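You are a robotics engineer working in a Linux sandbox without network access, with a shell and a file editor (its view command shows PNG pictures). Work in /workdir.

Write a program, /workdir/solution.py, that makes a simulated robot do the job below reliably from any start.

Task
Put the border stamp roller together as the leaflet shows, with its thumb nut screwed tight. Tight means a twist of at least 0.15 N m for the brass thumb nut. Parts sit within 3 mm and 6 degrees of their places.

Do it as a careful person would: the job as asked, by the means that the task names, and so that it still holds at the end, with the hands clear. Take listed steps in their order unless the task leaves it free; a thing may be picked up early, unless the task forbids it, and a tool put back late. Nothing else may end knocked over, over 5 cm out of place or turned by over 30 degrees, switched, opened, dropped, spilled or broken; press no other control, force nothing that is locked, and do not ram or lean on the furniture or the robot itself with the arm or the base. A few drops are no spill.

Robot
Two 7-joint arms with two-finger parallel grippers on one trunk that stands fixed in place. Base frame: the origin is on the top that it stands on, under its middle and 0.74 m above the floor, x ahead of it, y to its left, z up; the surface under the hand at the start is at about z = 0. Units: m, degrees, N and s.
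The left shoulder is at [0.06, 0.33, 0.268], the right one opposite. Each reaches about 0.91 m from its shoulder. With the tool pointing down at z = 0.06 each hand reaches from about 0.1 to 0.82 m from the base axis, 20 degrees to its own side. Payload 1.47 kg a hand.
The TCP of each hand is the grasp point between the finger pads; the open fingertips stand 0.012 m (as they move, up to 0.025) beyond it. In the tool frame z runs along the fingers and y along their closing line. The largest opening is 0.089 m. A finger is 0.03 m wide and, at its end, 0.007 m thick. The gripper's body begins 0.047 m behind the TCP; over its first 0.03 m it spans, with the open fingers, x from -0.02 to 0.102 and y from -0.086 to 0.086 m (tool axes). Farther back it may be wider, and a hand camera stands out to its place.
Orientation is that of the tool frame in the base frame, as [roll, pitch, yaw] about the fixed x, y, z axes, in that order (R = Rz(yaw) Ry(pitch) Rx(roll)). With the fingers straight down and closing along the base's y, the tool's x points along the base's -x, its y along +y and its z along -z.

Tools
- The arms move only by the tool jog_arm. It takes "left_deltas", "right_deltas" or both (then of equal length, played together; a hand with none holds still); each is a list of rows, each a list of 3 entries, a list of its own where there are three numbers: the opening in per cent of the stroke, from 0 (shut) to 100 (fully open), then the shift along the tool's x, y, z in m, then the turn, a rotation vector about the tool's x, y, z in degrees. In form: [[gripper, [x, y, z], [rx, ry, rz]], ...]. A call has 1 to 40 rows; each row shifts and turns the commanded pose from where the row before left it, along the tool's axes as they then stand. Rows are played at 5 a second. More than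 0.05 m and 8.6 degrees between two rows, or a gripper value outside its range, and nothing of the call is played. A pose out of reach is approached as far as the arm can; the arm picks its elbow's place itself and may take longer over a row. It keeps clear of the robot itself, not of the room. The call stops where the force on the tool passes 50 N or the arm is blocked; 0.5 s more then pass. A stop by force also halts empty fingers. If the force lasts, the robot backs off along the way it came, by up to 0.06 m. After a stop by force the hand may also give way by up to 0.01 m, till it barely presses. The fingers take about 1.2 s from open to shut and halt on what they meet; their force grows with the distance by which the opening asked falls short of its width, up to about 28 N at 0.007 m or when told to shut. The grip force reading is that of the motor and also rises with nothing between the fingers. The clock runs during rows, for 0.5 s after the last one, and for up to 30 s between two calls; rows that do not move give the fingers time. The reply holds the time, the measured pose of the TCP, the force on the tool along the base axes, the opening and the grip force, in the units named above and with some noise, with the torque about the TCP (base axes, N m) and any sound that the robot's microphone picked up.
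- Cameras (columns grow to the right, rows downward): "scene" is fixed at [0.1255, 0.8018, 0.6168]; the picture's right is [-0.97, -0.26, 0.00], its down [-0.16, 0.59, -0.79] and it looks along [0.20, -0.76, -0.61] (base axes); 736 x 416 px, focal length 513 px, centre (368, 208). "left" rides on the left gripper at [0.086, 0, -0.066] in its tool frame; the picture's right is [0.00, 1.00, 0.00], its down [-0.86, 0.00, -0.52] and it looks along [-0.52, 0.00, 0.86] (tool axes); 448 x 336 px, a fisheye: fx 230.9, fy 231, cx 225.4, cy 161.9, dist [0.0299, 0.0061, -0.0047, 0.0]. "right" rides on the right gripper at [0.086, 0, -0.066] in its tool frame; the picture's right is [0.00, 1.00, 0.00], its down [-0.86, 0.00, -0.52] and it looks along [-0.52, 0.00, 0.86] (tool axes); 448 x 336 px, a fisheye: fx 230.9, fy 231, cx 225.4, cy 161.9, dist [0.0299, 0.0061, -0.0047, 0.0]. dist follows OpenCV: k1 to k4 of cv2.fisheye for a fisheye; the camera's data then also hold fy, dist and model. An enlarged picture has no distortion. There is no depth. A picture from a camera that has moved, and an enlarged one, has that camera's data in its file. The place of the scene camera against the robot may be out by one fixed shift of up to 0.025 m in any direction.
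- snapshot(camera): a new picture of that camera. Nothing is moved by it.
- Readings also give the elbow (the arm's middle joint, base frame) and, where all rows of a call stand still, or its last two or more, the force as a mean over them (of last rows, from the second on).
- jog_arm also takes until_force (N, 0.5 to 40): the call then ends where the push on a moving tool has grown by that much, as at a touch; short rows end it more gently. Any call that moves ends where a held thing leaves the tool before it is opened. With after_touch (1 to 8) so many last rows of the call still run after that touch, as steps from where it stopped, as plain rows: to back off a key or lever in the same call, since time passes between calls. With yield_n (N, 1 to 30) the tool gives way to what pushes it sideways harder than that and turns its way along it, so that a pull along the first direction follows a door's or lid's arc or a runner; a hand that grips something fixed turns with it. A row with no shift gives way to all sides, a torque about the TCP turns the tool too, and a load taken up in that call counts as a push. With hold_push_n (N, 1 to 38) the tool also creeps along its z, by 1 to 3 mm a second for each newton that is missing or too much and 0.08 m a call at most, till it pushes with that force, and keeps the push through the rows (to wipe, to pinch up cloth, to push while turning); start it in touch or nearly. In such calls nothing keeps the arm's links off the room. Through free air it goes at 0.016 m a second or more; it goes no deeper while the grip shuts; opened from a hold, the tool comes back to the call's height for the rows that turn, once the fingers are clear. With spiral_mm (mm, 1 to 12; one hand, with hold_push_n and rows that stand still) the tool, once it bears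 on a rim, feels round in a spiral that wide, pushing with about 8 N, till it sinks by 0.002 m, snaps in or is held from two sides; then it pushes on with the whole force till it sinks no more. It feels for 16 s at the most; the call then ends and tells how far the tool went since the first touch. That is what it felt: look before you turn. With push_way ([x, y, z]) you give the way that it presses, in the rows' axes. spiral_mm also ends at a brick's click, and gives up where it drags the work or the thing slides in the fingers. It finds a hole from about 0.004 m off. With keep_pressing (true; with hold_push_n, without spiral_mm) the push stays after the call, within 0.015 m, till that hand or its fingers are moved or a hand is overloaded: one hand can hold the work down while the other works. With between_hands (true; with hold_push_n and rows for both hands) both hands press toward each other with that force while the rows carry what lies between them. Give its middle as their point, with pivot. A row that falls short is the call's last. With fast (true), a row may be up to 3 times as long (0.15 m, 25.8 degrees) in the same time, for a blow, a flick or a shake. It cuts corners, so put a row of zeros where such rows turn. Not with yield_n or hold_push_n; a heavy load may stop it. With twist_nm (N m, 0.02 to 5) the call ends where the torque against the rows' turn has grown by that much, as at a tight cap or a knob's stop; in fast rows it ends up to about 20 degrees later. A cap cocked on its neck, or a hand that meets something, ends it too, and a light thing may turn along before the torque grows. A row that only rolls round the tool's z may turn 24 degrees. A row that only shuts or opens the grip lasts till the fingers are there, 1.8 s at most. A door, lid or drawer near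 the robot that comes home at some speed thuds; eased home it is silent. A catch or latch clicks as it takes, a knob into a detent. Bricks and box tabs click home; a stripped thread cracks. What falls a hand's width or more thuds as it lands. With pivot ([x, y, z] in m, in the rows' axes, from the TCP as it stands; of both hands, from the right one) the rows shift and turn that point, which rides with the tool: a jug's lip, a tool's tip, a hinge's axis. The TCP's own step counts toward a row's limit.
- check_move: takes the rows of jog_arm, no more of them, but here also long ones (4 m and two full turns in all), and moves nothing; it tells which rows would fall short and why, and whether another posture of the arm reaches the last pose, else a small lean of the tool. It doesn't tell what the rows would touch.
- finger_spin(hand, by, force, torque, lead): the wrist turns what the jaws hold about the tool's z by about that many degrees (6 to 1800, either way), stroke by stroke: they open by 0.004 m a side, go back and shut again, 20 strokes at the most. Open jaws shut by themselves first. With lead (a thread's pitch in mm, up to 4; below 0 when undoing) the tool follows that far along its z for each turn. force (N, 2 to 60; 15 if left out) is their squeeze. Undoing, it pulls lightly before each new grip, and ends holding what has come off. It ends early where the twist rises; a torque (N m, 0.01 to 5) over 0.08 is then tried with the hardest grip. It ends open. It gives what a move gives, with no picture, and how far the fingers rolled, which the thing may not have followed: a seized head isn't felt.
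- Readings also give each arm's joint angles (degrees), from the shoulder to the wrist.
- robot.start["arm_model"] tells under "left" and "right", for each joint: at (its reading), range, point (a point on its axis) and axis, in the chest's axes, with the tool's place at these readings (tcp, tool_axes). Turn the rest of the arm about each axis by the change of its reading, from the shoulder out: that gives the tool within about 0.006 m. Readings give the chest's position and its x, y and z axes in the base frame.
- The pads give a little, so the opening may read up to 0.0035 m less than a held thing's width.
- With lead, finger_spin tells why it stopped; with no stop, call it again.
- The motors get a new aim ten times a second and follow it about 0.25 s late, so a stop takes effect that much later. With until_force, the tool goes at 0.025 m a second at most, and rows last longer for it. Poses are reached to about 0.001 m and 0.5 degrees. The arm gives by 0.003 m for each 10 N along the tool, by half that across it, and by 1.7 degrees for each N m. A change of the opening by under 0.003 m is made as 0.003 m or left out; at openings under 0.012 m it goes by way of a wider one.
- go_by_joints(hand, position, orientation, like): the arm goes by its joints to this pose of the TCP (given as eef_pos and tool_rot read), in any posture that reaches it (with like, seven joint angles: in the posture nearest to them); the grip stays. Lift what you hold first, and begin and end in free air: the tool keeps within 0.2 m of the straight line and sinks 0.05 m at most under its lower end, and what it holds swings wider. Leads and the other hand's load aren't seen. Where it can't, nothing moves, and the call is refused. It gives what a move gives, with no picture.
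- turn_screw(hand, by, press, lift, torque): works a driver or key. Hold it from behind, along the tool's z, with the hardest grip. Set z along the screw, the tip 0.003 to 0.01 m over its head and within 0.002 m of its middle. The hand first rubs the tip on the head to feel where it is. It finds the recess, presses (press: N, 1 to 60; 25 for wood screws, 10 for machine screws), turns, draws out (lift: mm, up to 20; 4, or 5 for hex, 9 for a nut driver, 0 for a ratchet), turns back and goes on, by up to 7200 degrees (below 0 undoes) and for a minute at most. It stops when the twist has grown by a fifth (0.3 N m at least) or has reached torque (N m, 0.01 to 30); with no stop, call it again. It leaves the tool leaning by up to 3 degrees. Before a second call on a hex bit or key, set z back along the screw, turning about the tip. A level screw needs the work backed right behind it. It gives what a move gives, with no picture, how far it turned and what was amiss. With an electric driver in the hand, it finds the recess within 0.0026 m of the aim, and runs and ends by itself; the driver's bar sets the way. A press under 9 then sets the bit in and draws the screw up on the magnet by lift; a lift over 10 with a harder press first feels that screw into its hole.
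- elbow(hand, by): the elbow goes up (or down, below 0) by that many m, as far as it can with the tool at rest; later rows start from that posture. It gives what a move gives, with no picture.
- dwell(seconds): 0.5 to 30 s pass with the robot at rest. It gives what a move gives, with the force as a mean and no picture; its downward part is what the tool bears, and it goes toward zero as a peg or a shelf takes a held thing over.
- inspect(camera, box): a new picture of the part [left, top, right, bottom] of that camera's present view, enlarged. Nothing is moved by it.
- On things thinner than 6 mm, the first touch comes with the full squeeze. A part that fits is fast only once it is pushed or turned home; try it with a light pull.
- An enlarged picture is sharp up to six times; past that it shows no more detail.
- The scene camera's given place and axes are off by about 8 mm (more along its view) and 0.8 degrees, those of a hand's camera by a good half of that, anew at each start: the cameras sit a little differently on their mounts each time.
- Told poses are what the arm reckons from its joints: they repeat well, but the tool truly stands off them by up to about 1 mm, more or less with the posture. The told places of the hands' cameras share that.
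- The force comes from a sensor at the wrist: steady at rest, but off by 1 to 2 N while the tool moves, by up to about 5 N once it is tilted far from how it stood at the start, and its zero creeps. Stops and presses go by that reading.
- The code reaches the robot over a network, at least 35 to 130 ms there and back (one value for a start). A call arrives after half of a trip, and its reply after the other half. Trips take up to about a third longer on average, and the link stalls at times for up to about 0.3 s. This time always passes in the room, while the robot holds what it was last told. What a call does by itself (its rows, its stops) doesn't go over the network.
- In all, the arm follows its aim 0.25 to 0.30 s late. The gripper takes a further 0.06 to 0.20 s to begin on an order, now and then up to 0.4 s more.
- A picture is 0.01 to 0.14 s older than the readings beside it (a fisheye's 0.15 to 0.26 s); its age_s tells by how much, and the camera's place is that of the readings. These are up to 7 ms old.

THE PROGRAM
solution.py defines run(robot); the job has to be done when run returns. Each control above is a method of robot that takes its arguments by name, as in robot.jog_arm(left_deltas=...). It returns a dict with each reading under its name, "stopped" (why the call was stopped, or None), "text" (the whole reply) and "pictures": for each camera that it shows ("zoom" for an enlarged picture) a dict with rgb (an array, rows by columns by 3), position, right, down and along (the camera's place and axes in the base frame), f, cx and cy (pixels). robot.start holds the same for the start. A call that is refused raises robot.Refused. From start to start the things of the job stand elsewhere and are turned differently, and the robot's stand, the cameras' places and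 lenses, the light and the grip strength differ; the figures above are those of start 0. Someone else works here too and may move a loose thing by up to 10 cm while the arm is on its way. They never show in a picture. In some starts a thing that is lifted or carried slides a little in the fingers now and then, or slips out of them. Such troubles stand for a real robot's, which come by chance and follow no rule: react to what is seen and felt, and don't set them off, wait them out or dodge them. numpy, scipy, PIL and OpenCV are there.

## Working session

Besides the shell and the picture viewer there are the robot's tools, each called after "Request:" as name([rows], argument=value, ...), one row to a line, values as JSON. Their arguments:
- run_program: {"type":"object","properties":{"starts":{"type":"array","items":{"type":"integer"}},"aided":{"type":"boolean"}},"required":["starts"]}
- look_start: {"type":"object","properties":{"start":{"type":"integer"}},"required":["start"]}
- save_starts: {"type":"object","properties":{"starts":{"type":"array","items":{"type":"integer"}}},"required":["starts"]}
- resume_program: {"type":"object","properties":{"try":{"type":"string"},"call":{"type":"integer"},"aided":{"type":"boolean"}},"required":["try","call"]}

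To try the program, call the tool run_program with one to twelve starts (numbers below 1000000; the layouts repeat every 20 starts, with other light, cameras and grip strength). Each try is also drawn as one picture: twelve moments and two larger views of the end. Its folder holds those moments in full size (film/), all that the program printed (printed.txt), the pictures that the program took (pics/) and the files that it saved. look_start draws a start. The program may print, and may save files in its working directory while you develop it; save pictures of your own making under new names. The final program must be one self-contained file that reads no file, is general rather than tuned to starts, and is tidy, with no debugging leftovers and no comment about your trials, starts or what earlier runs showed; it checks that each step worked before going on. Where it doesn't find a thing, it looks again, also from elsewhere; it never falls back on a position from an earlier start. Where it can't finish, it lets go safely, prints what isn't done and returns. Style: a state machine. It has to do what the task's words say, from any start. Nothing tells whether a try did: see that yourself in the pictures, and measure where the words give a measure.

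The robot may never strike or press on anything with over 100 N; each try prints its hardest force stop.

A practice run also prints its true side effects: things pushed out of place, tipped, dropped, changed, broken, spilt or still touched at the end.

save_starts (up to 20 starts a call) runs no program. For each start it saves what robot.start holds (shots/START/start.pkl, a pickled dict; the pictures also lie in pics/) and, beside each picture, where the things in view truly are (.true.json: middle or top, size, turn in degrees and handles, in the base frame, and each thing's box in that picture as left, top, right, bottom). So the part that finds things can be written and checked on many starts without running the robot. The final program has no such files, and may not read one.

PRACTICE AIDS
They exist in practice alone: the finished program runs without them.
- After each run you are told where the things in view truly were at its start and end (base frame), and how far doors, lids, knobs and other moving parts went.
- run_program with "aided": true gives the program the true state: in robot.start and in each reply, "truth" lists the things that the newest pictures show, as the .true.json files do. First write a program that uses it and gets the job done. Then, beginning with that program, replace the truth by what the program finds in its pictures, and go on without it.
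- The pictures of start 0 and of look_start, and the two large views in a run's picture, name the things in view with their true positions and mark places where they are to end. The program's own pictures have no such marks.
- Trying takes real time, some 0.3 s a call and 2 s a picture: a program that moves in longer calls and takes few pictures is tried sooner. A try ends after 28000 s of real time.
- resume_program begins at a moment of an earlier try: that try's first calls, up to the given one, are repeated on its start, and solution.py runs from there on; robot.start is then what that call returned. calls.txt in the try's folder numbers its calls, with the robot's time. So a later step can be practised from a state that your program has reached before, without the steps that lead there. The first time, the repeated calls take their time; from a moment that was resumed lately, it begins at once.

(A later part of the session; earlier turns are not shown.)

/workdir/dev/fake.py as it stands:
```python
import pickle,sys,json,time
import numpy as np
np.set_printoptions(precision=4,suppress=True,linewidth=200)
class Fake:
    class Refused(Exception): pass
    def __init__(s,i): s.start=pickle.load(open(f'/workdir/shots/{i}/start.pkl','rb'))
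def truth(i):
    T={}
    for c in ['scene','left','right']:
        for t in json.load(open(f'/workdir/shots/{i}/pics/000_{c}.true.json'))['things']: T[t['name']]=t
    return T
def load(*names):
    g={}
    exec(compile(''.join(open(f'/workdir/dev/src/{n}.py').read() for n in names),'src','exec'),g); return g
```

```bash
cd /workdir/runs; awk '/TEST DROP thumb nut \[-14/{p=1} p' 021_start60/dbg.txt | cut -c1-190 | head -90
```

```text
Fit: TEST DROP thumb nut [-14.   4.].
[883] RECOVER fitted=4
[885] SURVEY fitted=4
    v260 roller 0.97 at [340.3 391.    0.  112.9   0. ] d [ 0.8 -0.7  0.  -1.1] 
    v261 roller 0.92 at [267.5 -86.5  -0.   88.7   0. ] d [-0.5  0.5 -0.  -1.3] 
    v262 roller 0.72 at [262.7 182.1   0.6 -40.4   0. ] d [-2.3  0.8  0.1 -0.4] 
    v263 thumb nut 0.27 at [146.6 231.    7.5   0.4   0. ] d [-3.4 -1.  -0.5  0.4]  true [147. 235.   4.] 131.0 90
    v264 thumb nut 0.25 at [150.2 235.9   7.4  -1.6  25.6] d [ 0.2  3.9 -0.6  0.9]  true [147. 235.   4.] 131.0 90
    v265 thumb nut 0.32 at [265.9 185.9   8.7   0.7   0. ] d [ 3.9 -2.1  0.7  0.7]  true [147. 235.   4.] 131.0 90
    v266 thumb nut 0.33 at [265.7 188.2   8.6   0.4   9.1] d [3.7 0.2 0.6 0.3]  true [147. 235.   4.] 131.0 90
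    v267 thumb nut 0.55 at [155.3 236.4  21.4  49.1 110. ] d [ 0.1  0.1  0.  -1.3]  true [147. 235.   4.] 131.0 90
    v268 thumb nut 0.48 at [269.6 189.2  16.5  54.  103.8] d [-0.   0.   0.  -0.3]  true [147. 235.   4.] 131.0 90
    v269 thumb nut 0.29 at [ 240.8  -45.2   12.9 -174.9   76.1] d [ 0.  -0.   0.1  0.6]  true [147. 235.   4.] 131.0 90
    v270 thumb nut 0.37 at [323.4 127.4  19.9 -57.9  93.5] d [0.  0.  0.  0.6]  true [147. 235.   4.] 131.0 90
    v271 thumb nut 0.56 at [323.6 127.1  21.7  71.3 116.7] d [-0.   0.7  0.   0.1]  true [147. 235.   4.] 131.0 90
    v272 thumb nut 0.43 at [386.4  71.7  18.7  55.4 116.6] d [ 0.  -0.1  0.1 -0. ]  true [147. 235.   4.] 131.0 90
    v273 thumb nut 0.44 at [353.7  99.7  19.9  55.2 116.5] d [-0.  -0.2  0.  -0.2]  true [147. 235.   4.] 131.0 90
    v274 thumb nut 0.26 at [227.8 -48.1  14.1 -41.3  65.3] d [ 0. -0. -0. -1.]  true [147. 235.   4.] 131.0 90
    v275 thumb nut 0.29 at [261.2 180.5  10.2  -0.3   0. ] d [ 3.2 -1.5  2.2 -0.3]  true [147. 235.   4.] 131.0 90
    v276 thumb nut 0.30 at [259.2 181.8   8.8   3.3   9.6] d [ 1.2 -0.2  0.8  2.9]  true [147. 235.   4.] 131.0 90
    v277 thumb nut 0.56 at [ 565.4 -178.8   20.3  -32.1  126.7] d [-0.  0. -0. -0.]  true [147. 235.   4.] 131.0 90
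    v278 thumb nut 0.41 at [250.  187.6  17.8 -34.3  87.7] d [ 0. -0. -0.  0.]  true [147. 235.   4.] 131.0 90
    v279 thumb nut 0.61 at [313.5 -94.2  16.  -74.3  49.4] d [0. 0. 0. 0.]  true [147. 235.   4.] 131.0 90
[917] FETCH fitted=4
    v280 thumb nut 0.11 at [ 306.7 -100.9   10.7  -71.1   49.4] d [ 7.  -8.2  1.8  2.3]  true [147. 235.   4.] 131.0 90
    v281 thumb nut 0.10 at [315.6 -97.9  13.4 -51.8  76.6] d [ 4.7  1.3  1.  -0.9]  true [147. 235.   4.] 131.0 90
Fetch: the thumb nut is not where it should be.
[931] RECOVER fitted=4
[933] SURVEY fitted=4
    v282 roller 0.96 at [340.1 390.8   0.  113.    0. ] d [ 0.7 -0.4  0.  -1. ] 
    v283 roller 0.89 at [267.7 -86.8  -0.   88.6   0. ] d [-0.8  0.3 -0.  -1.4] 
    v284 roller 0.72 at [262.6 181.8   0.6 -40.4   0. ] d [-2.3  0.5  0.1 -0.4] 
    v285 thumb nut 0.27 at [146.3 230.8   7.5  -0.3   0. ] d [-3.7 -1.2 -0.5 -0.3]  true [147. 235.   4.] 131.0 90
    v286 thumb nut 0.20 at [149.4 232.5   8.6  -0.9   4.3] d [-0.6  0.5  0.6 -1. ]  true [147. 235.   4.] 131.0 90
    v287 thumb nut 0.17 at [263.  189.    7.9   1.3   0. ] d [ 1.   1.  -0.1  1.3]  true [147. 235.   4.] 131.0 90
    v288 thumb nut 0.36 at [265.7 187.7   8.9   1.2   8.1] d [ 3.7 -0.3  0.9  1.2]  true [147. 235.   4.] 131.0 90
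    v289 thumb nut 0.61 at [143.1 226.2  17.7  50.7  79.9] d [0.  0.1 0.  0.1]  true [147. 235.   4.] 131.0 90
[941] FETCH fitted=4
Fetch: go_by_joints was refused: it found no way there; nothing moved.
[952] RECOVER fitted=4
[954] SURVEY fitted=4
    v290 roller 0.97 at [340.  391.2   0.  113.    0. ] d [ 1.1 -0.5  0.  -1. ] 
    v291 roller 0.94 at [267.7 -86.7  -0.   88.6   0. ] d [-0.7  0.3 -0.  -1.4] 
    v292 roller 0.73 at [262.6 181.9   0.7 -40.4   0. ] d [-2.3  0.6  0.2 -0.4] 
    v293 thumb nut 0.25 at [147.1 229.7   8.4  -0.7   0. ] d [-2.9 -2.3  0.4 -0.7]  true [147. 235.   4.] 131.0 90
    v294 thumb nut 0.31 at [151.3 236.2   7.1  -4.3  30.5] d [ 1.3  4.2 -0.9 -0.2]  true [147. 235.   4.] 131.0 90
    v295 thumb nut 0.29 at [265.7 185.8   9.2   1.2   0. ] d [ 3.7 -2.2  1.2  1.2]  true [147. 235.   4.] 131.0 90
    v296 thumb nut 0.24 at [263.3 188.8   8.5  -0.9  16.4] d [ 1.3  0.8  0.5 -0. ]  true [147. 235.   4.] 131.0 90
    v297 thumb nut 0.59 at [155.1 236.5  21.   52.5 110.3] d [ 0.   0.1  0.  -2.9]  true [147. 235.   4.] 131.0 90
    v298 thumb nut 0.49 at [269.5 189.3  16.5  51.6 103.9] d [0.  0.2 0.  0.3]  true [147. 235.   4.] 131.0 90
    v299 thumb nut 0.32 at [ 226.3  -52.7   17.6 -153.9   91.3] d [ 0.   0.  -0.   0.1]  true [147. 235.   4.] 131.0 90
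    v300 thumb nut 0.76 at [312.5 -75.1  18.3 -89.2 105.6] d [-0.  -0.  -0.  -0.4]  true [147. 235.   4.] 131.0 90
[968] FETCH fitted=4
    v301 thumb nut 0.11 at [308.5 -73.2  18.1 -87.8 105.6] d [-0.3  4.1  1.8 -0.4]  true [147. 235.   4.] 131.0 90
    v302 thumb nut 0.55 at [310.  -73.6  19.9 -90.3 119.4] d [-2.   2.5  1.   0.1]  true [147. 235.   4.] 131.0 90
[987] FETCH fitted=4
    v303 thumb nut 0.49 at [309.9 -72.1  23.5 -90.3 119.4] d [-3.8  0.1 -0.5  0. ]  true [147. 235.   4.] 131.0 90
    v304 thumb nut 0.54 at [312.8 -73.8  20.6 -89.8 118. ] d [-0.5 -2.8 -0.4 -0.2]  true [147. 235.   4.] 131.0 90
      [995] left jog_arm 11 {'until_force': 4.0} [311.3 -66.3  37.8  89.7   0.2] F [ 0.5 -0.5  2.1] Tz 0.03 w 30.0 stopped in row 11 (left hand): the force on the tool changed by as muc 
      [997] left jog_arm 1 {} [309.7 -66.2  38.8  89.7   0.2] F [ 0.3 -0.8  2.2] Tz 0.01 w 0.0  
Fetch: the left hand has no proper hold of the thumb nut.
[997] RECOVER fitted=4
[1002] SURVEY fitted=4
    v305 roller 0.95 at [340.2 391.5   0.  113.    0. ] d [ 1.3 -0.8  0.  -1. ] 
    v306 roller 0.93 at [268.8 -86.4  -0.   88.6   0. ] d [-0.4 -0.8 -0.  -1.4] 
    v307 roller 0.72 at [263.  182.4   0.6 -40.4   0. ] d [-2.3  1.2  0.1 -0.4] 
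    v308 thumb nut 0.25 at [146.8 231.5   7.    0.1   0. ] d [-3.2 -0.5 -1.   0.1]  true [147. 235.   4.] 131.0 90
    v309 thumb nut 0.26 at [143.2 231.1   6.8  -2.2  26. ] d [-6.8 -0.9 -1.2 -1.7]  true [147. 235.   4.] 131.0 90
    v310 thumb nut 0.23 at [267.6 188.9   9.1  -0.5   0. ] d [ 3.6 -1.1  1.1 -0.5]  true [147. 235.   4.] 131.0 90
    v311 thumb nut 0.30 at [267.1 188.5   8.7  -1.2   9.6] d [ 3.1 -1.5  0.7 -1. ]  true [147. 235.   4.] 131.0 90
    v312 thumb nut 0.57 at [141.5 229.2  17.2  32.7  80.4] d [ 0.   0.1  0.  -0.1]  true [147. 235.   4.] 131.0 90
    v313 thumb nut 0.29 at [226.9 -51.6  17.7  26.   86.3] d [-0.  -0.  -0.  -0.1]  true [147. 235.   4.] 131.0 90
    v314 thumb nut 0.48 at [269.2 190.1  16.9  42.8 104.2] d [-0.  -0.3  0.  -0.7]  true [147. 235.   4.] 131.0 90
    v315 thumb nut 0.70 at [312.3 -75.2  17.4 -90.7 105.7] d [0.  0.1 0.  0. ]  true [147. 235.   4.] 131.0 90
[1012] FETCH fitted=4
    v316 thumb nut 0.14 at [308.1 -75.7  15.6 -89.3 105.7] d [ 1.9  4.1 -0.1 -0.4]  true [147. 235.   4.] 131.0 90
    v317 thumb nut 0.55 at [315.8 -75.4  18.4 -90.8 115.2] d [-1.  -3.6 -0.4 -0. ]  true [147. 235.   4.] 131.0 90
[1031] FETCH fitted=4
    v318 thumb nut 0.53 at [312.7 -75.3  18.5 -90.1 115.2] d [-0.1  3.1 -0.1 -0.3]  true [147. 235.   4.] 131.0 90
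    v319 thumb nut 0.54 at [311.1 -75.4  18.3 -90.4 115.2] d [ 0.2  4.7 -0.1 -0.2]  true [147. 235.   4.] 131.0 90
      [1038] left jog_arm 12 {'until_force': 4.0} [313.  -77.6  39.1  89.3   0.2] F [-0.3 -0.6  2.1] Tz 0.02 w 29.5 stopped in row 12 (left hand): the force on the tool changed by as muc 
Fetch: something is in the way of the left fingers.
[1038] RECOVER fitted=4
[1042] SURVEY fitted=4
    v320 roller 0.97 at [340.4 390.8   0.  112.9   0. ] d [ 0.6 -0.7  0.  -1.1] 
    v321 roller 0.94 at [268.5 -87.2  -0.   88.5   0. ] d [-1.2 -0.5 -0.  -1.5] 
    v322 roller 0.74 at [263.  181.6   0.7 -40.4   0. ] d [-1.8  0.6  0.2 -0.4] 
    v323 thumb nut 0.25 at [146.5 230.8   6.8   1.4   0. ] d [-3.5 -1.2 -1.2  1.4]  true [147. 235.   4.] 131.0 90
    v324 thumb nut 0.23 at [151.4 236.    7.3  -6.2  30.8] d [ 1.4  4.  -0.7 -3. ]  true [147. 235.   4.] 131.0 90
    v325 thumb nut 0.24 at [267.5 188.1   9.    2.    0. ] d [5.5 0.1 1.  2. ]  true [147. 235.   4.] 131.0 90
```

```bash
cd /workdir/runs; awk '/TEST DROP spacer \[  8/{p=1} p' 021_start62/dbg.txt | cut -c1-190 | head -30; cat ../dev/mont.py
```

```text
Fit: TEST DROP spacer [  8. -28.].
[380] RECOVER fitted=1
[382] SURVEY fitted=1
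    v109 roller 0.98 at [ 237.5 -171.9   -0.   100.6    0. ] d [-1.8  0.9 -0.  -1.4] 
    v110 roller 0.93 at [252.1 288.2  -0.   90.9   0. ] d [ 2.2 -0.1 -0.   0.9] 
    v111 roller 0.83 at [291.1 140.    0.5 -75.3   0. ] d [-0.2 -0.8  0.   0.7] 
    v112 spacer 0.26 at [269.9 116.4   8.    0.    0. ] d [-0.1  0.4  0.   0. ]  true [266. 115.   8.] -45.0 90
    v113 spacer 0.28 at [271.7 119.5   7.6  -4.7  32. ] d [ 1.7  3.5 -0.4 -0. ]  true [266. 115.   8.] -45.0 90
    v114 spacer 0.17 at [572.4 275.6   8.6  -0.    0. ] d [ 0.4 -0.4  0.6 -0. ]  true [266. 115.   8.] -45.0 90
    v115 spacer 0.35 at [565.4 275.    1.3   5.   32.8] d [-6.6 -1.  -6.7 -0. ]  true [266. 115.   8.] -45.0 90
    v116 spacer 0.26 at [ 210.4 -211.     8.6    0.     0. ] d [ 0.4 -1.   0.6  0. ]  true [266. 115.   8.] -45.0 90
    v117 spacer 0.28 at [ 209.4 -211.     8.9   -0.1    5.1] d [-0.6 -1.   0.9  0. ]  true [266. 115.   8.] -45.0 90
    v118 spacer 0.10 at [ 37.8 561.4  15.6  -0.    0. ] d [ 3.8  7.4  7.6 -0. ]  true [266. 115.   8.] -45.0 90
    v119 spacer 0.10 at [ 33.  553.2   7.5   0.    2.2] d [-1.  -0.8 -0.5 -0. ]  true [266. 115.   8.] -45.0 90
    v120 spacer 0.58 at [571.5 276.4  18.4 107.9  76.3] d [-0.2 -0.2  0.   0. ]  true [266. 115.   8.] -45.0 90
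    v121 spacer 0.39 at [ 210.4 -219.5   17.1   93.2   85.3] d [ 0.  -0.2  0.   0. ]  true [266. 115.   8.] -45.0 90
    v122 spacer 0.46 at [548.4 267.1  20.9  96.7 100.2] d [-0.2  0.2  0.  -0. ]  true [266. 115.   8.] -45.0 90
    v123 spacer 0.48 at [275.7 106.5  18.4  41.4  73.6] d [-0.  -0.2  0.  -0. ]  true [266. 115.   8.] -45.0 90
    v124 teal wheel 1.00 at [212.2 308.8   6.2   0.    0. ] d [ 0.2  2.8 -1.8  0. ]  true [210. 310.   6.] -89.0 0
    v125 side plate 0.95 at [ 281.6 -164.2   15.8  100.7    0. ] d [ 4.2  1.6  7.8 -1.3]  true [ 279. -164.   14.] -79.0 0
    v126 thumb nut 0.98 at [ 209.6 -213.3    7.8    3.     0. ] d [-0.4 -3.3 -0.2  3. ]  true [ 207. -213.    6.] -79.0 0
    v127 spacer 0.24 at [269.  116.3   8.7   0.    0. ] d [1.  2.3 0.7 0. ]  true [266. 115.   8.] -45.0 90
    v128 spacer 0.29 at [267.4 116.    7.4  -2.8  26. ] d [-0.6  2.  -0.6  0. ]  true [266. 115.   8.] -45.0 90
    v129 spacer 0.41 at [205.9 281.4   7.3   0.    0. ] d [-12.1  -0.6  -0.7   0. ]  true [266. 115.   8.] -45.0 90
    v130 spacer 0.53 at [211.  283.4   9.    0.1  24.6] d [-7.   1.4  1.  -0. ]  true [266. 115.   8.] -45.0 90
    v131 spacer 0.23 at [198.9 371.7   7.7  -0.    0. ] d [ 0.9 -0.3 -0.3 -0. ]  true [266. 115.   8.] -45.0 90
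    v132 spacer 0.41 at [201.1 371.5   7.6  -0.1  24.2] d [ 3.1 -0.5 -0.4 -0. ]  true [266. 115.   8.] -45.0 90
    v133 spacer 0.15 at [553.1 328.7  13.4  -0.    0. ] d [ 5.1  0.7  5.4 -0. ]  true [266. 115.   8.] -45.0 90
    v134 spacer 0.22 at [552.7 329.5  13.6   5.   32.8] d [4.7 1.5 5.6 0. ]  true [266. 115.   8.] -45.0 90
    v135 spacer 0.51 at [267.6 109.   16.5  36.2 110.2] d [ 0. -0.  0.  0.]  true [266. 115.   8.] -45.0 90
import sys
from PIL import Image
def mont(files,out,cols=3,scale=1.0):
    ims=[Image.open(f).convert('RGB') if isinstance(f,str) else Image.fromarray(f) for f in files]
    if scale!=1: ims=[i.resize((int(i.width*scale),int(i.height*scale)),Image.LANCZOS) for i in ims]
    w=max(i.width for i in ims);h=max(i.height for i in ims)
    rows=(len(ims)+cols-1)//cols
    M=Image.new('RGB',(w*cols,h*rows))
    for k,i in enumerate(ims): M.paste(i,((k%cols)*w,(k//cols)*h))
    M.save(out)
if __name__=='__main__':
    mont(sys.argv[4:],sys.argv[1],int(sys.argv[2]),float(sys.argv[3]))
```

```bash
cd /workdir/runs; python3 ../dev/mont.py ../dev/a.png 4 0.8 021_start60/v{263,267,289,297,300,302,277,271}.jpg 021_start62/v{112,123,135,120}.jpg; awk '/TEST DROP spacer \[  8/{p=1} p' 021_start62/dbg.txt | cut -c1-190 | grep -B3 -A4 FETCH | head -50
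```

```text
    v136 spacer 0.33 at [211.1 304.6  13.    0.    2.4] d [ 0.  0. -0.  0.]  true [266. 115.   8.] -45.0 90
    v137 spacer 0.53 at [548.5 323.4  20.1 144.2  57.3] d [-0.  0. -0. -0.]  true [266. 115.   8.] -45.0 90
    v138 spacer 0.64 at [218.4 279.1  20.1 108.  127.9] d [-0.1  0.2 -0.   0. ]  true [266. 115.   8.] -45.0 90
[403] FETCH fitted=1
    v139 spacer 0.04 at [212.3 277.6  12.5 108.   52.1] d [6.3 6.3 1.7 0. ]  true [266. 115.   8.] -45.0 90
    v140 spacer 0.05 at [219.7 279.3  13.7 108.   52.7] d [ 4.9 -1.3  1.9 -0. ]  true [266. 115.   8.] -45.0 90
Fetch: the spacer is not where it should be.
[421] RECOVER fitted=1
--
    v179 spacer 0.49 at [300.9 101.8  17.7 -67.3 107.5] d [-0.  0.  0. -0.]  true [266. 115.   8.] -45.0 90
    v180 spacer 0.56 at [265.8 116.3  19.   52.1  85.9] d [-0.  0.  0.  0.]  true [266. 115.   8.] -45.0 90
    v181 spacer 0.63 at [260.7 481.9  18.1  89.7 117.4] d [-0. -0. -0. -0.]  true [266. 115.   8.] -45.0 90
[457] FETCH fitted=1
    v182 spacer 0.10 at [264.4 483.6   9.7  89.7  62.6] d [ 8.3 -3.7  3.7 -0. ]  true [266. 115.   8.] -45.0 90
    v183 spacer 0.09 at [263.8 481.6   9.6  95.2  76.3] d [ 7.5 -3.1  1.9  0. ]  true [266. 115.   8.] -45.0 90
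Fetch: the spacer is not where it should be.
[473] RECOVER fitted=1
--
    v222 spacer 0.45 at [301.3 101.8  17.5 -82.8 107.5] d [ 0.  0. -0.  0.]  true [266. 115.   8.] -45.0 90
    v223 spacer 0.56 at [266.1 116.4  19.3  37.   85.9] d [-0.  0.  0.  0.]  true [266. 115.   8.] -45.0 90
    v224 spacer 0.65 at [270.  476.6  14.5 128.1  58.2] d [-0.1 -0.1 -0.  -0. ]  true [266. 115.   8.] -45.0 90
[509] FETCH fitted=1
    v225 spacer 0.07 at [264.  482.6   8.9 128.1  58.2] d [9.6 2.6 2.2 0. ]  true [266. 115.   8.] -45.0 90
    v226 spacer 0.10 at [271.8 481.9   9.7 147.7  74.2] d [ 5.6 -4.2  2.  -0. ]  true [266. 115.   8.] -45.0 90
Fetch: the spacer is not where it should be.
[524] RECOVER fitted=1
--
    v265 spacer 0.49 at [301.5 101.2  17.3 -67.3 107.5] d [ 0.  -0.1  0.   0. ]  true [266. 115.   8.] -45.0 90
    v266 spacer 0.56 at [266.2 114.5  15.1  10.1  85.7] d [ 0.1  0.3 -0.   0. ]  true [266. 115.   8.] -45.0 90
    v267 spacer 0.61 at [261.  481.9  17.7  89.5 117.5] d [-0.  -0.1  0.  -0. ]  true [266. 115.   8.] -45.0 90
[560] FETCH fitted=1
    v268 spacer 0.08 at [264.3 482.8   9.4  89.5  62.5] d [ 7.8 -3.3  3.  -0. ]  true [266. 115.   8.] -45.0 90
    v269 spacer 0.09 at [264.1 482.5   9.6  90.   69.9] d [ 7.4 -3.2  2.8  0. ]  true [266. 115.   8.] -45.0 90
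Fetch: the spacer is not where it should be.
[575] RECOVER fitted=1
--
    v308 spacer 0.48 at [301.9 102.1  17.5 -82.9 107.5] d [0. 0. 0. 0.]  true [266. 115.   8.] -45.0 90
    v309 spacer 0.56 at [265.6 116.3  18.7  52.1  85.9] d [-0.  0.  0.  0.]  true [266. 115.   8.] -45.0 90
    v310 spacer 0.66 at [314.4 482.3  17.1  90.1 120.7] d [-0.   0.2  0.  -0. ]  true [266. 115.   8.] -45.0 90
[609] FETCH fitted=1
    v311 spacer 0.07 at [317.3 483.4   8.7  90.1  59.3] d [ 7.8 -2.9  2.7  0. ]  true [266. 115.   8.] -45.0 90
    v312 spacer 0.09 at [317.2 481.8   9.7  88.2  77.1] d [ 6.1 -2.8  1.8  0. ]  true [266. 115.   8.] -45.0 90
Fetch: the spacer is not where it should be.
[622] RECOVER fitted=1
```

View /workdir/dev/a.png

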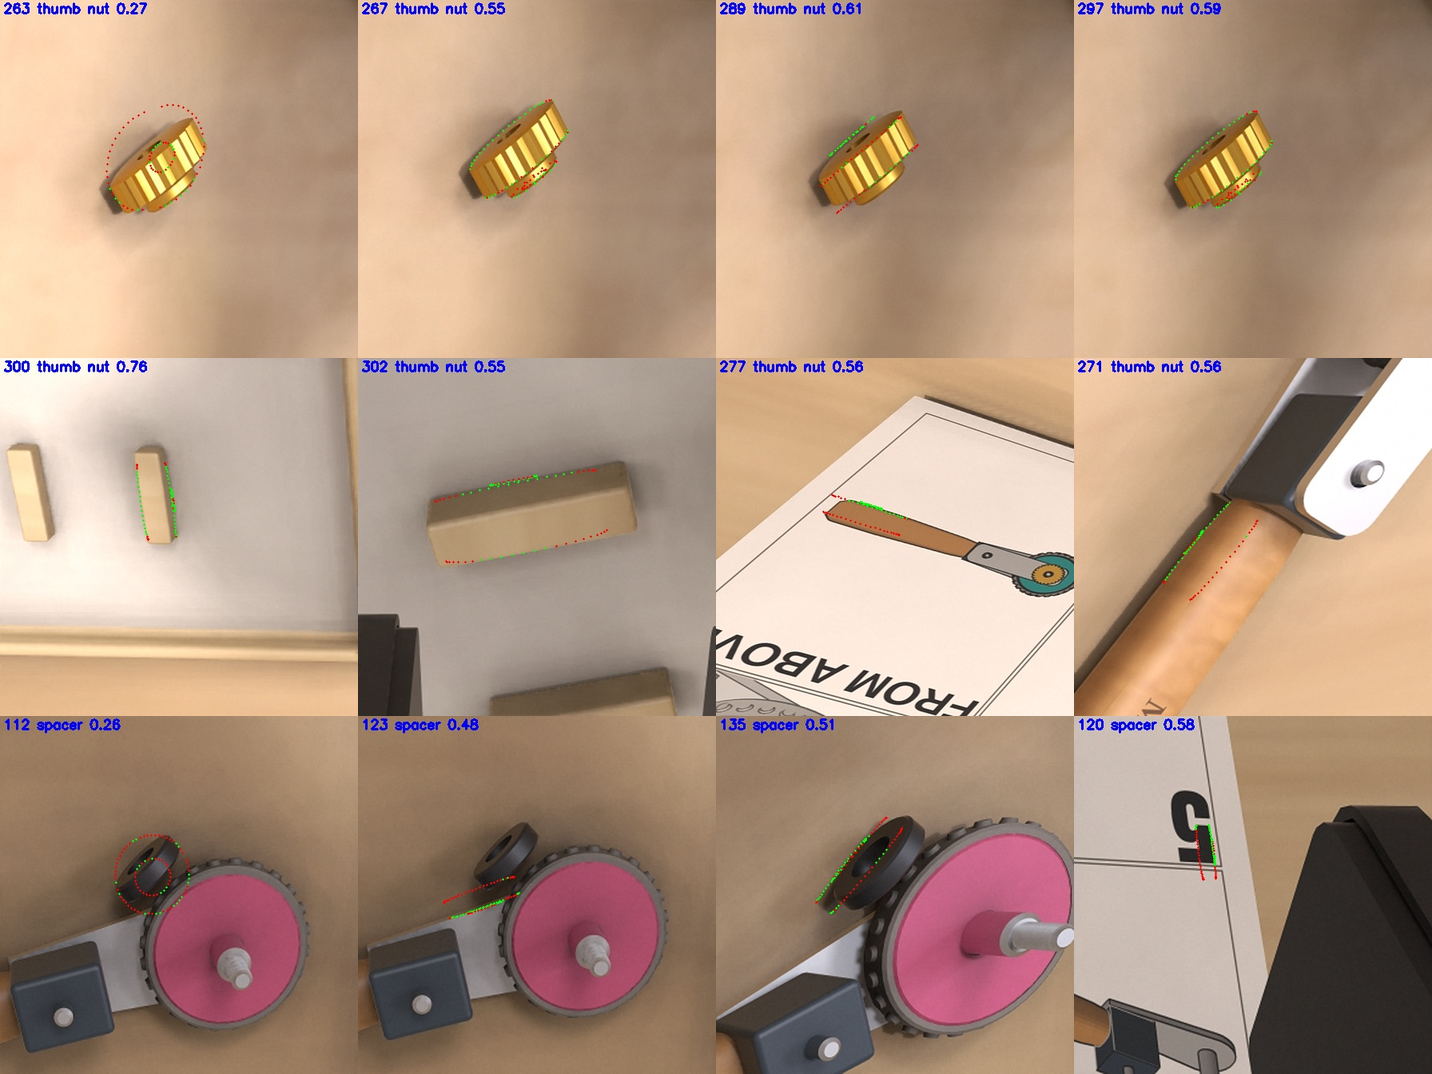

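```bash
cd /workdir/runs; ls 021_start61/pics | tail -30 | tr '\n' ' '; awk '/TEST DROP side plate \[-7/{p=1} p' 021_start61/dbg.txt | cut -c1-150 | head -24; ls 021_start61 | grep -v jpg; cat ../dev/sv.py ../dev/dv.py
```

```text
977_zoom.json 977_zoom.png 978_zoom.json 978_zoom.png 979_zoom.json 979_zoom.png 983_left.json 983_left.png 984_zoom.json 984_zoom.png 985_zoom.json 985_zoom.png 986_zoom.json 986_zoom.png 987_zoom.json 987_zoom.png 988_zoom.json 988_zoom.png 994_left.json 994_left.png 995_zoom.json 995_zoom.png 996_zoom.json 996_zoom.png 997_zoom.json 997_zoom.png 998_zoom.json 998_zoom.png 999_zoom.json 999_zoom.png Fit: TEST DROP side plate [-7.  1.].
[980] RECOVER fitted=3
[982] SURVEY fitted=3
    v321 roller 0.97 at [282.  366.8  -0.   78.9   0. ] d [ 0.8  0.2 -0.   0.9] 
    v322 roller 0.96 at [296.1 -41.7  -0.   96.6   0. ] d [ 0.3 -0.1 -0.   0.6] 
    v323 roller 0.86 at [249.2 221.1   0.4 -39.3   0. ] d [-2.9 -1.  -0.1  0.7] 
    v324 side plate 0.23 at [274.7 209.6  12.9 144.5   0. ] d [ -7.3 -10.5   4.9  12.5]  true [291. 250.   9.] 150.0 90
    v325 side plate 0.26 at [262.7 211.4  10.7 118.2  34.4] d [ 2.  -2.8  2.7 -8. ]  true [291. 250.   9.] 150.0 90
    v326 side plate 0.28 at [301.2 556.4   0.9  90.3   0. ] d [-6.2  6.2 -7.1  6.3]  true [291. 250.   9.] 150.0 90
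    v327 side plate 0.31 at [299.6 568.1  12.8  88.1  13.4] d [5.2 9.  4.8 3.4]  true [291. 250.   9.] 150.0 90
    v328 side plate 0.36 at [364.1 575.6   8.3  90.1   0. ] d [ 1.6 -0.3  0.3 -5.9]  true [291. 250.   9.] 150.0 90
    v329 side plate 0.25 at [369.2 576.7  13.5  98.5  37.3] d [ 2.2 -5.5  5.5 -1.6]  true [291. 250.   9.] 150.0 90
    v330 side plate 0.19 at [240.3 228.3   6.4  83.7   0. ] d [ 0.3 -0.2 -1.6 -0.3]  true [291. 250.   9.] 150.0 90
    v331 side plate 0.24 at [240.2 226.9   7.2  87.6  20.6] d [-1.1 -0.3 -0.8  1.9]  true [291. 250.   9.] 150.0 90
    v332 side plate 0.28 at [260.9 223.3  33.3  88.2   1.9] d [ 0.1  0.1 -0.   0.1]  true [291. 250.   9.] 150.0 90
    v333 thumb nut 0.98 at [265.3 -80.8   6.   -0.8   0. ] d [ 1.3 -2.8 -2.  -0.8]  true [264. -82.   6.] -83.0 0
    v334 side plate 0.47 at [272.8 217.5  11.7 141.7   0. ] d [ 1.1 -3.4  3.7 -8.3]  true [291. 250.   9.] 150.0 90
    v335 side plate 0.34 at [274.1 212.5   6.7 157.1  41.5] d [-2.6  0.3 -1.3 -0.4]  true [291. 250.   9.] 150.0 90
    v336 side plate 0.16 at [306.5 188.6   2.4 154.1   0. ] d [ 6.5  8.8 -5.6 -1.9]  true [291. 250.   9.] 150.0 90
    v337 side plate 0.26 at [309.9 189.4   3.5 151.8  32.2] d [ 3.7  6.6 -4.5 -6. ]  true [291. 250.   9.] 150.0 90
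    v338 side plate 0.22 at [308.5 224.4   6.2  59.1   0. ] d [-1.7  3.1 -1.8  5.1]  true [291. 250.   9.] 150.0 90
    v339 side plate 0.31 at [307.6 224.9   7.   57.8   4.7] d [-1.9  4.1 -1.   3.9]  true [291. 250.   9.] 150.0 90
    v340 side plate 0.28 at [238.4 233.6   7.8  83.7   0. ] d [ 1.6 -0.3 -0.2 -0.3]  true [291. 250.   9.] 150.0 90
    v341 side plate 0.41 at [239.1 235.7  11.1  87.8  10.8] d [ 3.8 -0.7  3.1  3.3]  true [291. 250.   9.] 150.0 90
calls.txt
dbg.txt
film
film.png
log.pkl
pics
printed.txt
solution.py
from dv import *
import glob
def data():
    out={}
    for f in sorted(glob.glob('/workdir/runs/01[45]_start*/d.pkl')):
        out[int(f.split('start')[1].split('/')[0])]=pickle.load(open(f,'rb'))
    return out
NAMES={'pink wheel':'pink stamp wheel','teal wheel':'teal stamp wheel','spacer':'black spacer','side plate':'steel side plate','thumb nut':'brass thumb nut'}
if __name__=='__main__':
    D=data(); print([k for k in D if 'wide' not in D[k][1]])
    mont([D[k][1]['wide'][0]['rgb'][:270] for k in D],'a.png',4,1.0)
def truepose(T,n):
    if n=='handle': h=T['roller handle']; return [flat(h['centre'][:2]+[0],h['yaw'])@pose((-.081,0,0))]
    if n=='leaflet': l=T['roller leaflet']; return [flat(l['centre'][:2]+[0],l['yaw']+90)@pose((-0.0965,0,0))]
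    if n=='tray': return [flat(T[k]['centre'][:2]+[0],T[k]['yaw']) for k in ('stamp wheel tray','roller fittings tray') if k in T]
    t=T[NAMES[n]]; return [flat(t['centre'][:2]+[0],t['yaw'])]
from fake import *
import cv2
from mont import mont
globals().update(G:=load('a_head','b_arm','c_vision','d_parts'))
def cam_pose(pic):
    T=np.eye(4); T[:3,:3]=Rotation.from_matrix(np.array([pic['right'],pic['down'],pic['along']]).T).as_matrix(); T[:3,3]=pic['position']; return T
MOUNT=pose((.0865,0,-.0654),(-24.41,-24.41,87.55))
def draw(view,outline,fit,scale=1,text=''):
    im=cv2.resize(view.lens['rgb'],None,fx=scale,fy=scale,interpolation=cv2.INTER_CUBIC)
    e=outline(apply(inverse(fit.pose),view.camera[:3,3])); p,n=view.trace(e,fit.pose[None]); m,ok=view.edge_offsets(p[0],n[0],e[:,6:],3)
    for q,mm,o in zip(p[0],m,ok):
        if abs(q).max()<5000: cv2.circle(im,tuple(((q+.5)*scale-.5).round().astype(int)),1,(0,255,0) if o and abs(mm)<1 else (255,0,0),-1)
    cv2.putText(im,f'{text} {fit.support:.2f}',(4,16),0,.55,(0,0,255),2)
    return im
def calib(ds):
    tool=ds[0]['pose']; views=[View(d['pic'],tool@MOUNT) for d in ds]
    fit=match(views,finger_outline,tool,(6,6,6,.6,.6,.6)); fit=match(views,finger_outline,fit.pose,(2,2,2,1,1,1))
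    return inverse(fit.pose)@tool@MOUNT,fit,views
def off(F): return np.r_[F[:3,3]*1e3,turn_of(F)].round(2)
```

View /workdir/runs/021_start61/film.png

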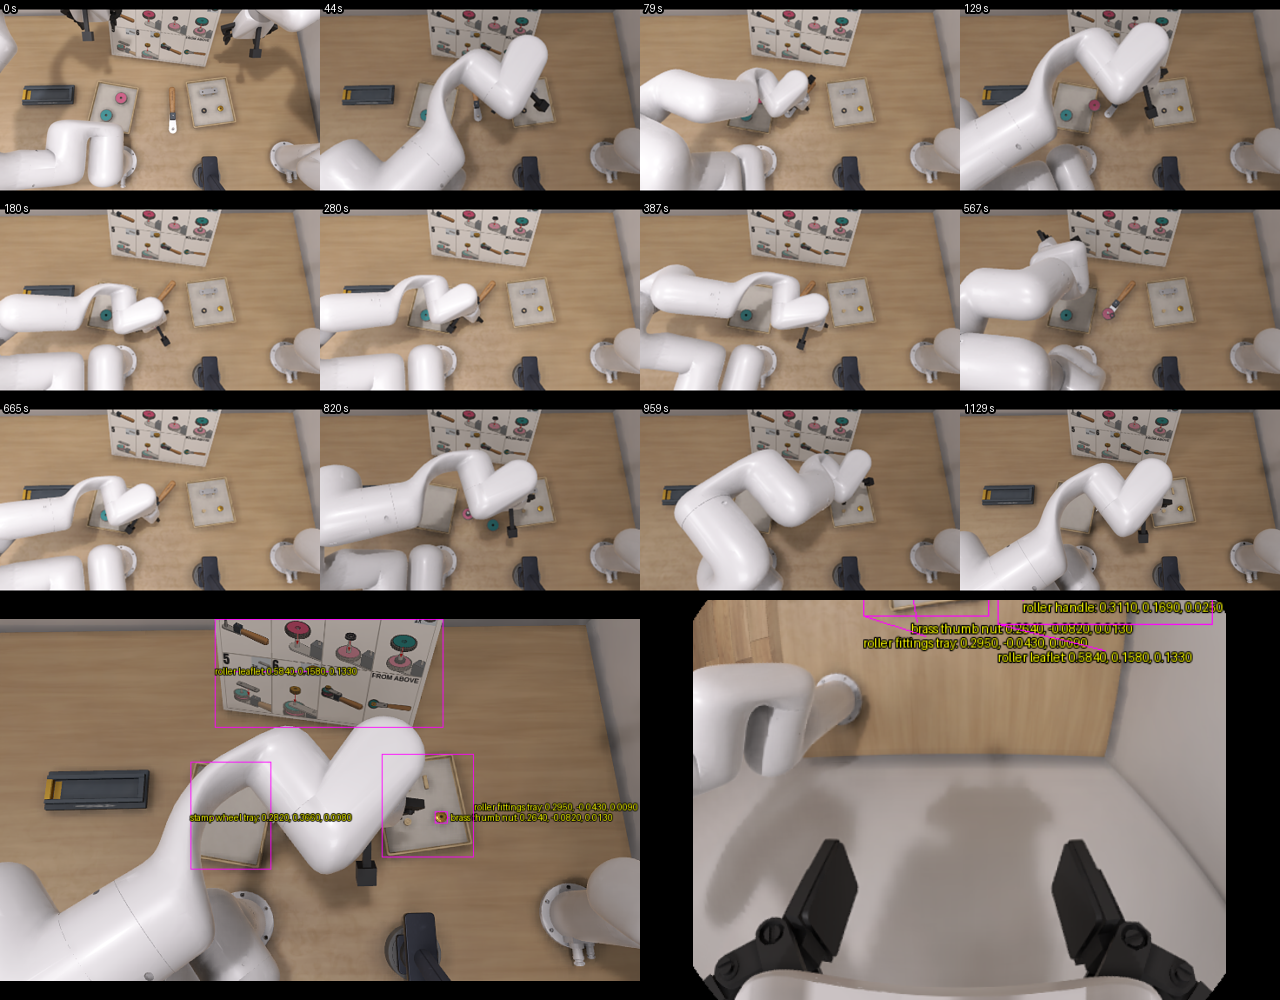

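```bash
cd /workdir/runs/021_start61/pics; L=$(ls *_left.png | sort -n | tail -4); echo $L; python3 ../../../dev/mont.py ../../../dev/a.png 2 1.6 $L
```

```text
1099_left.png 1110_left.png 1121_left.png 1131_left.png
```

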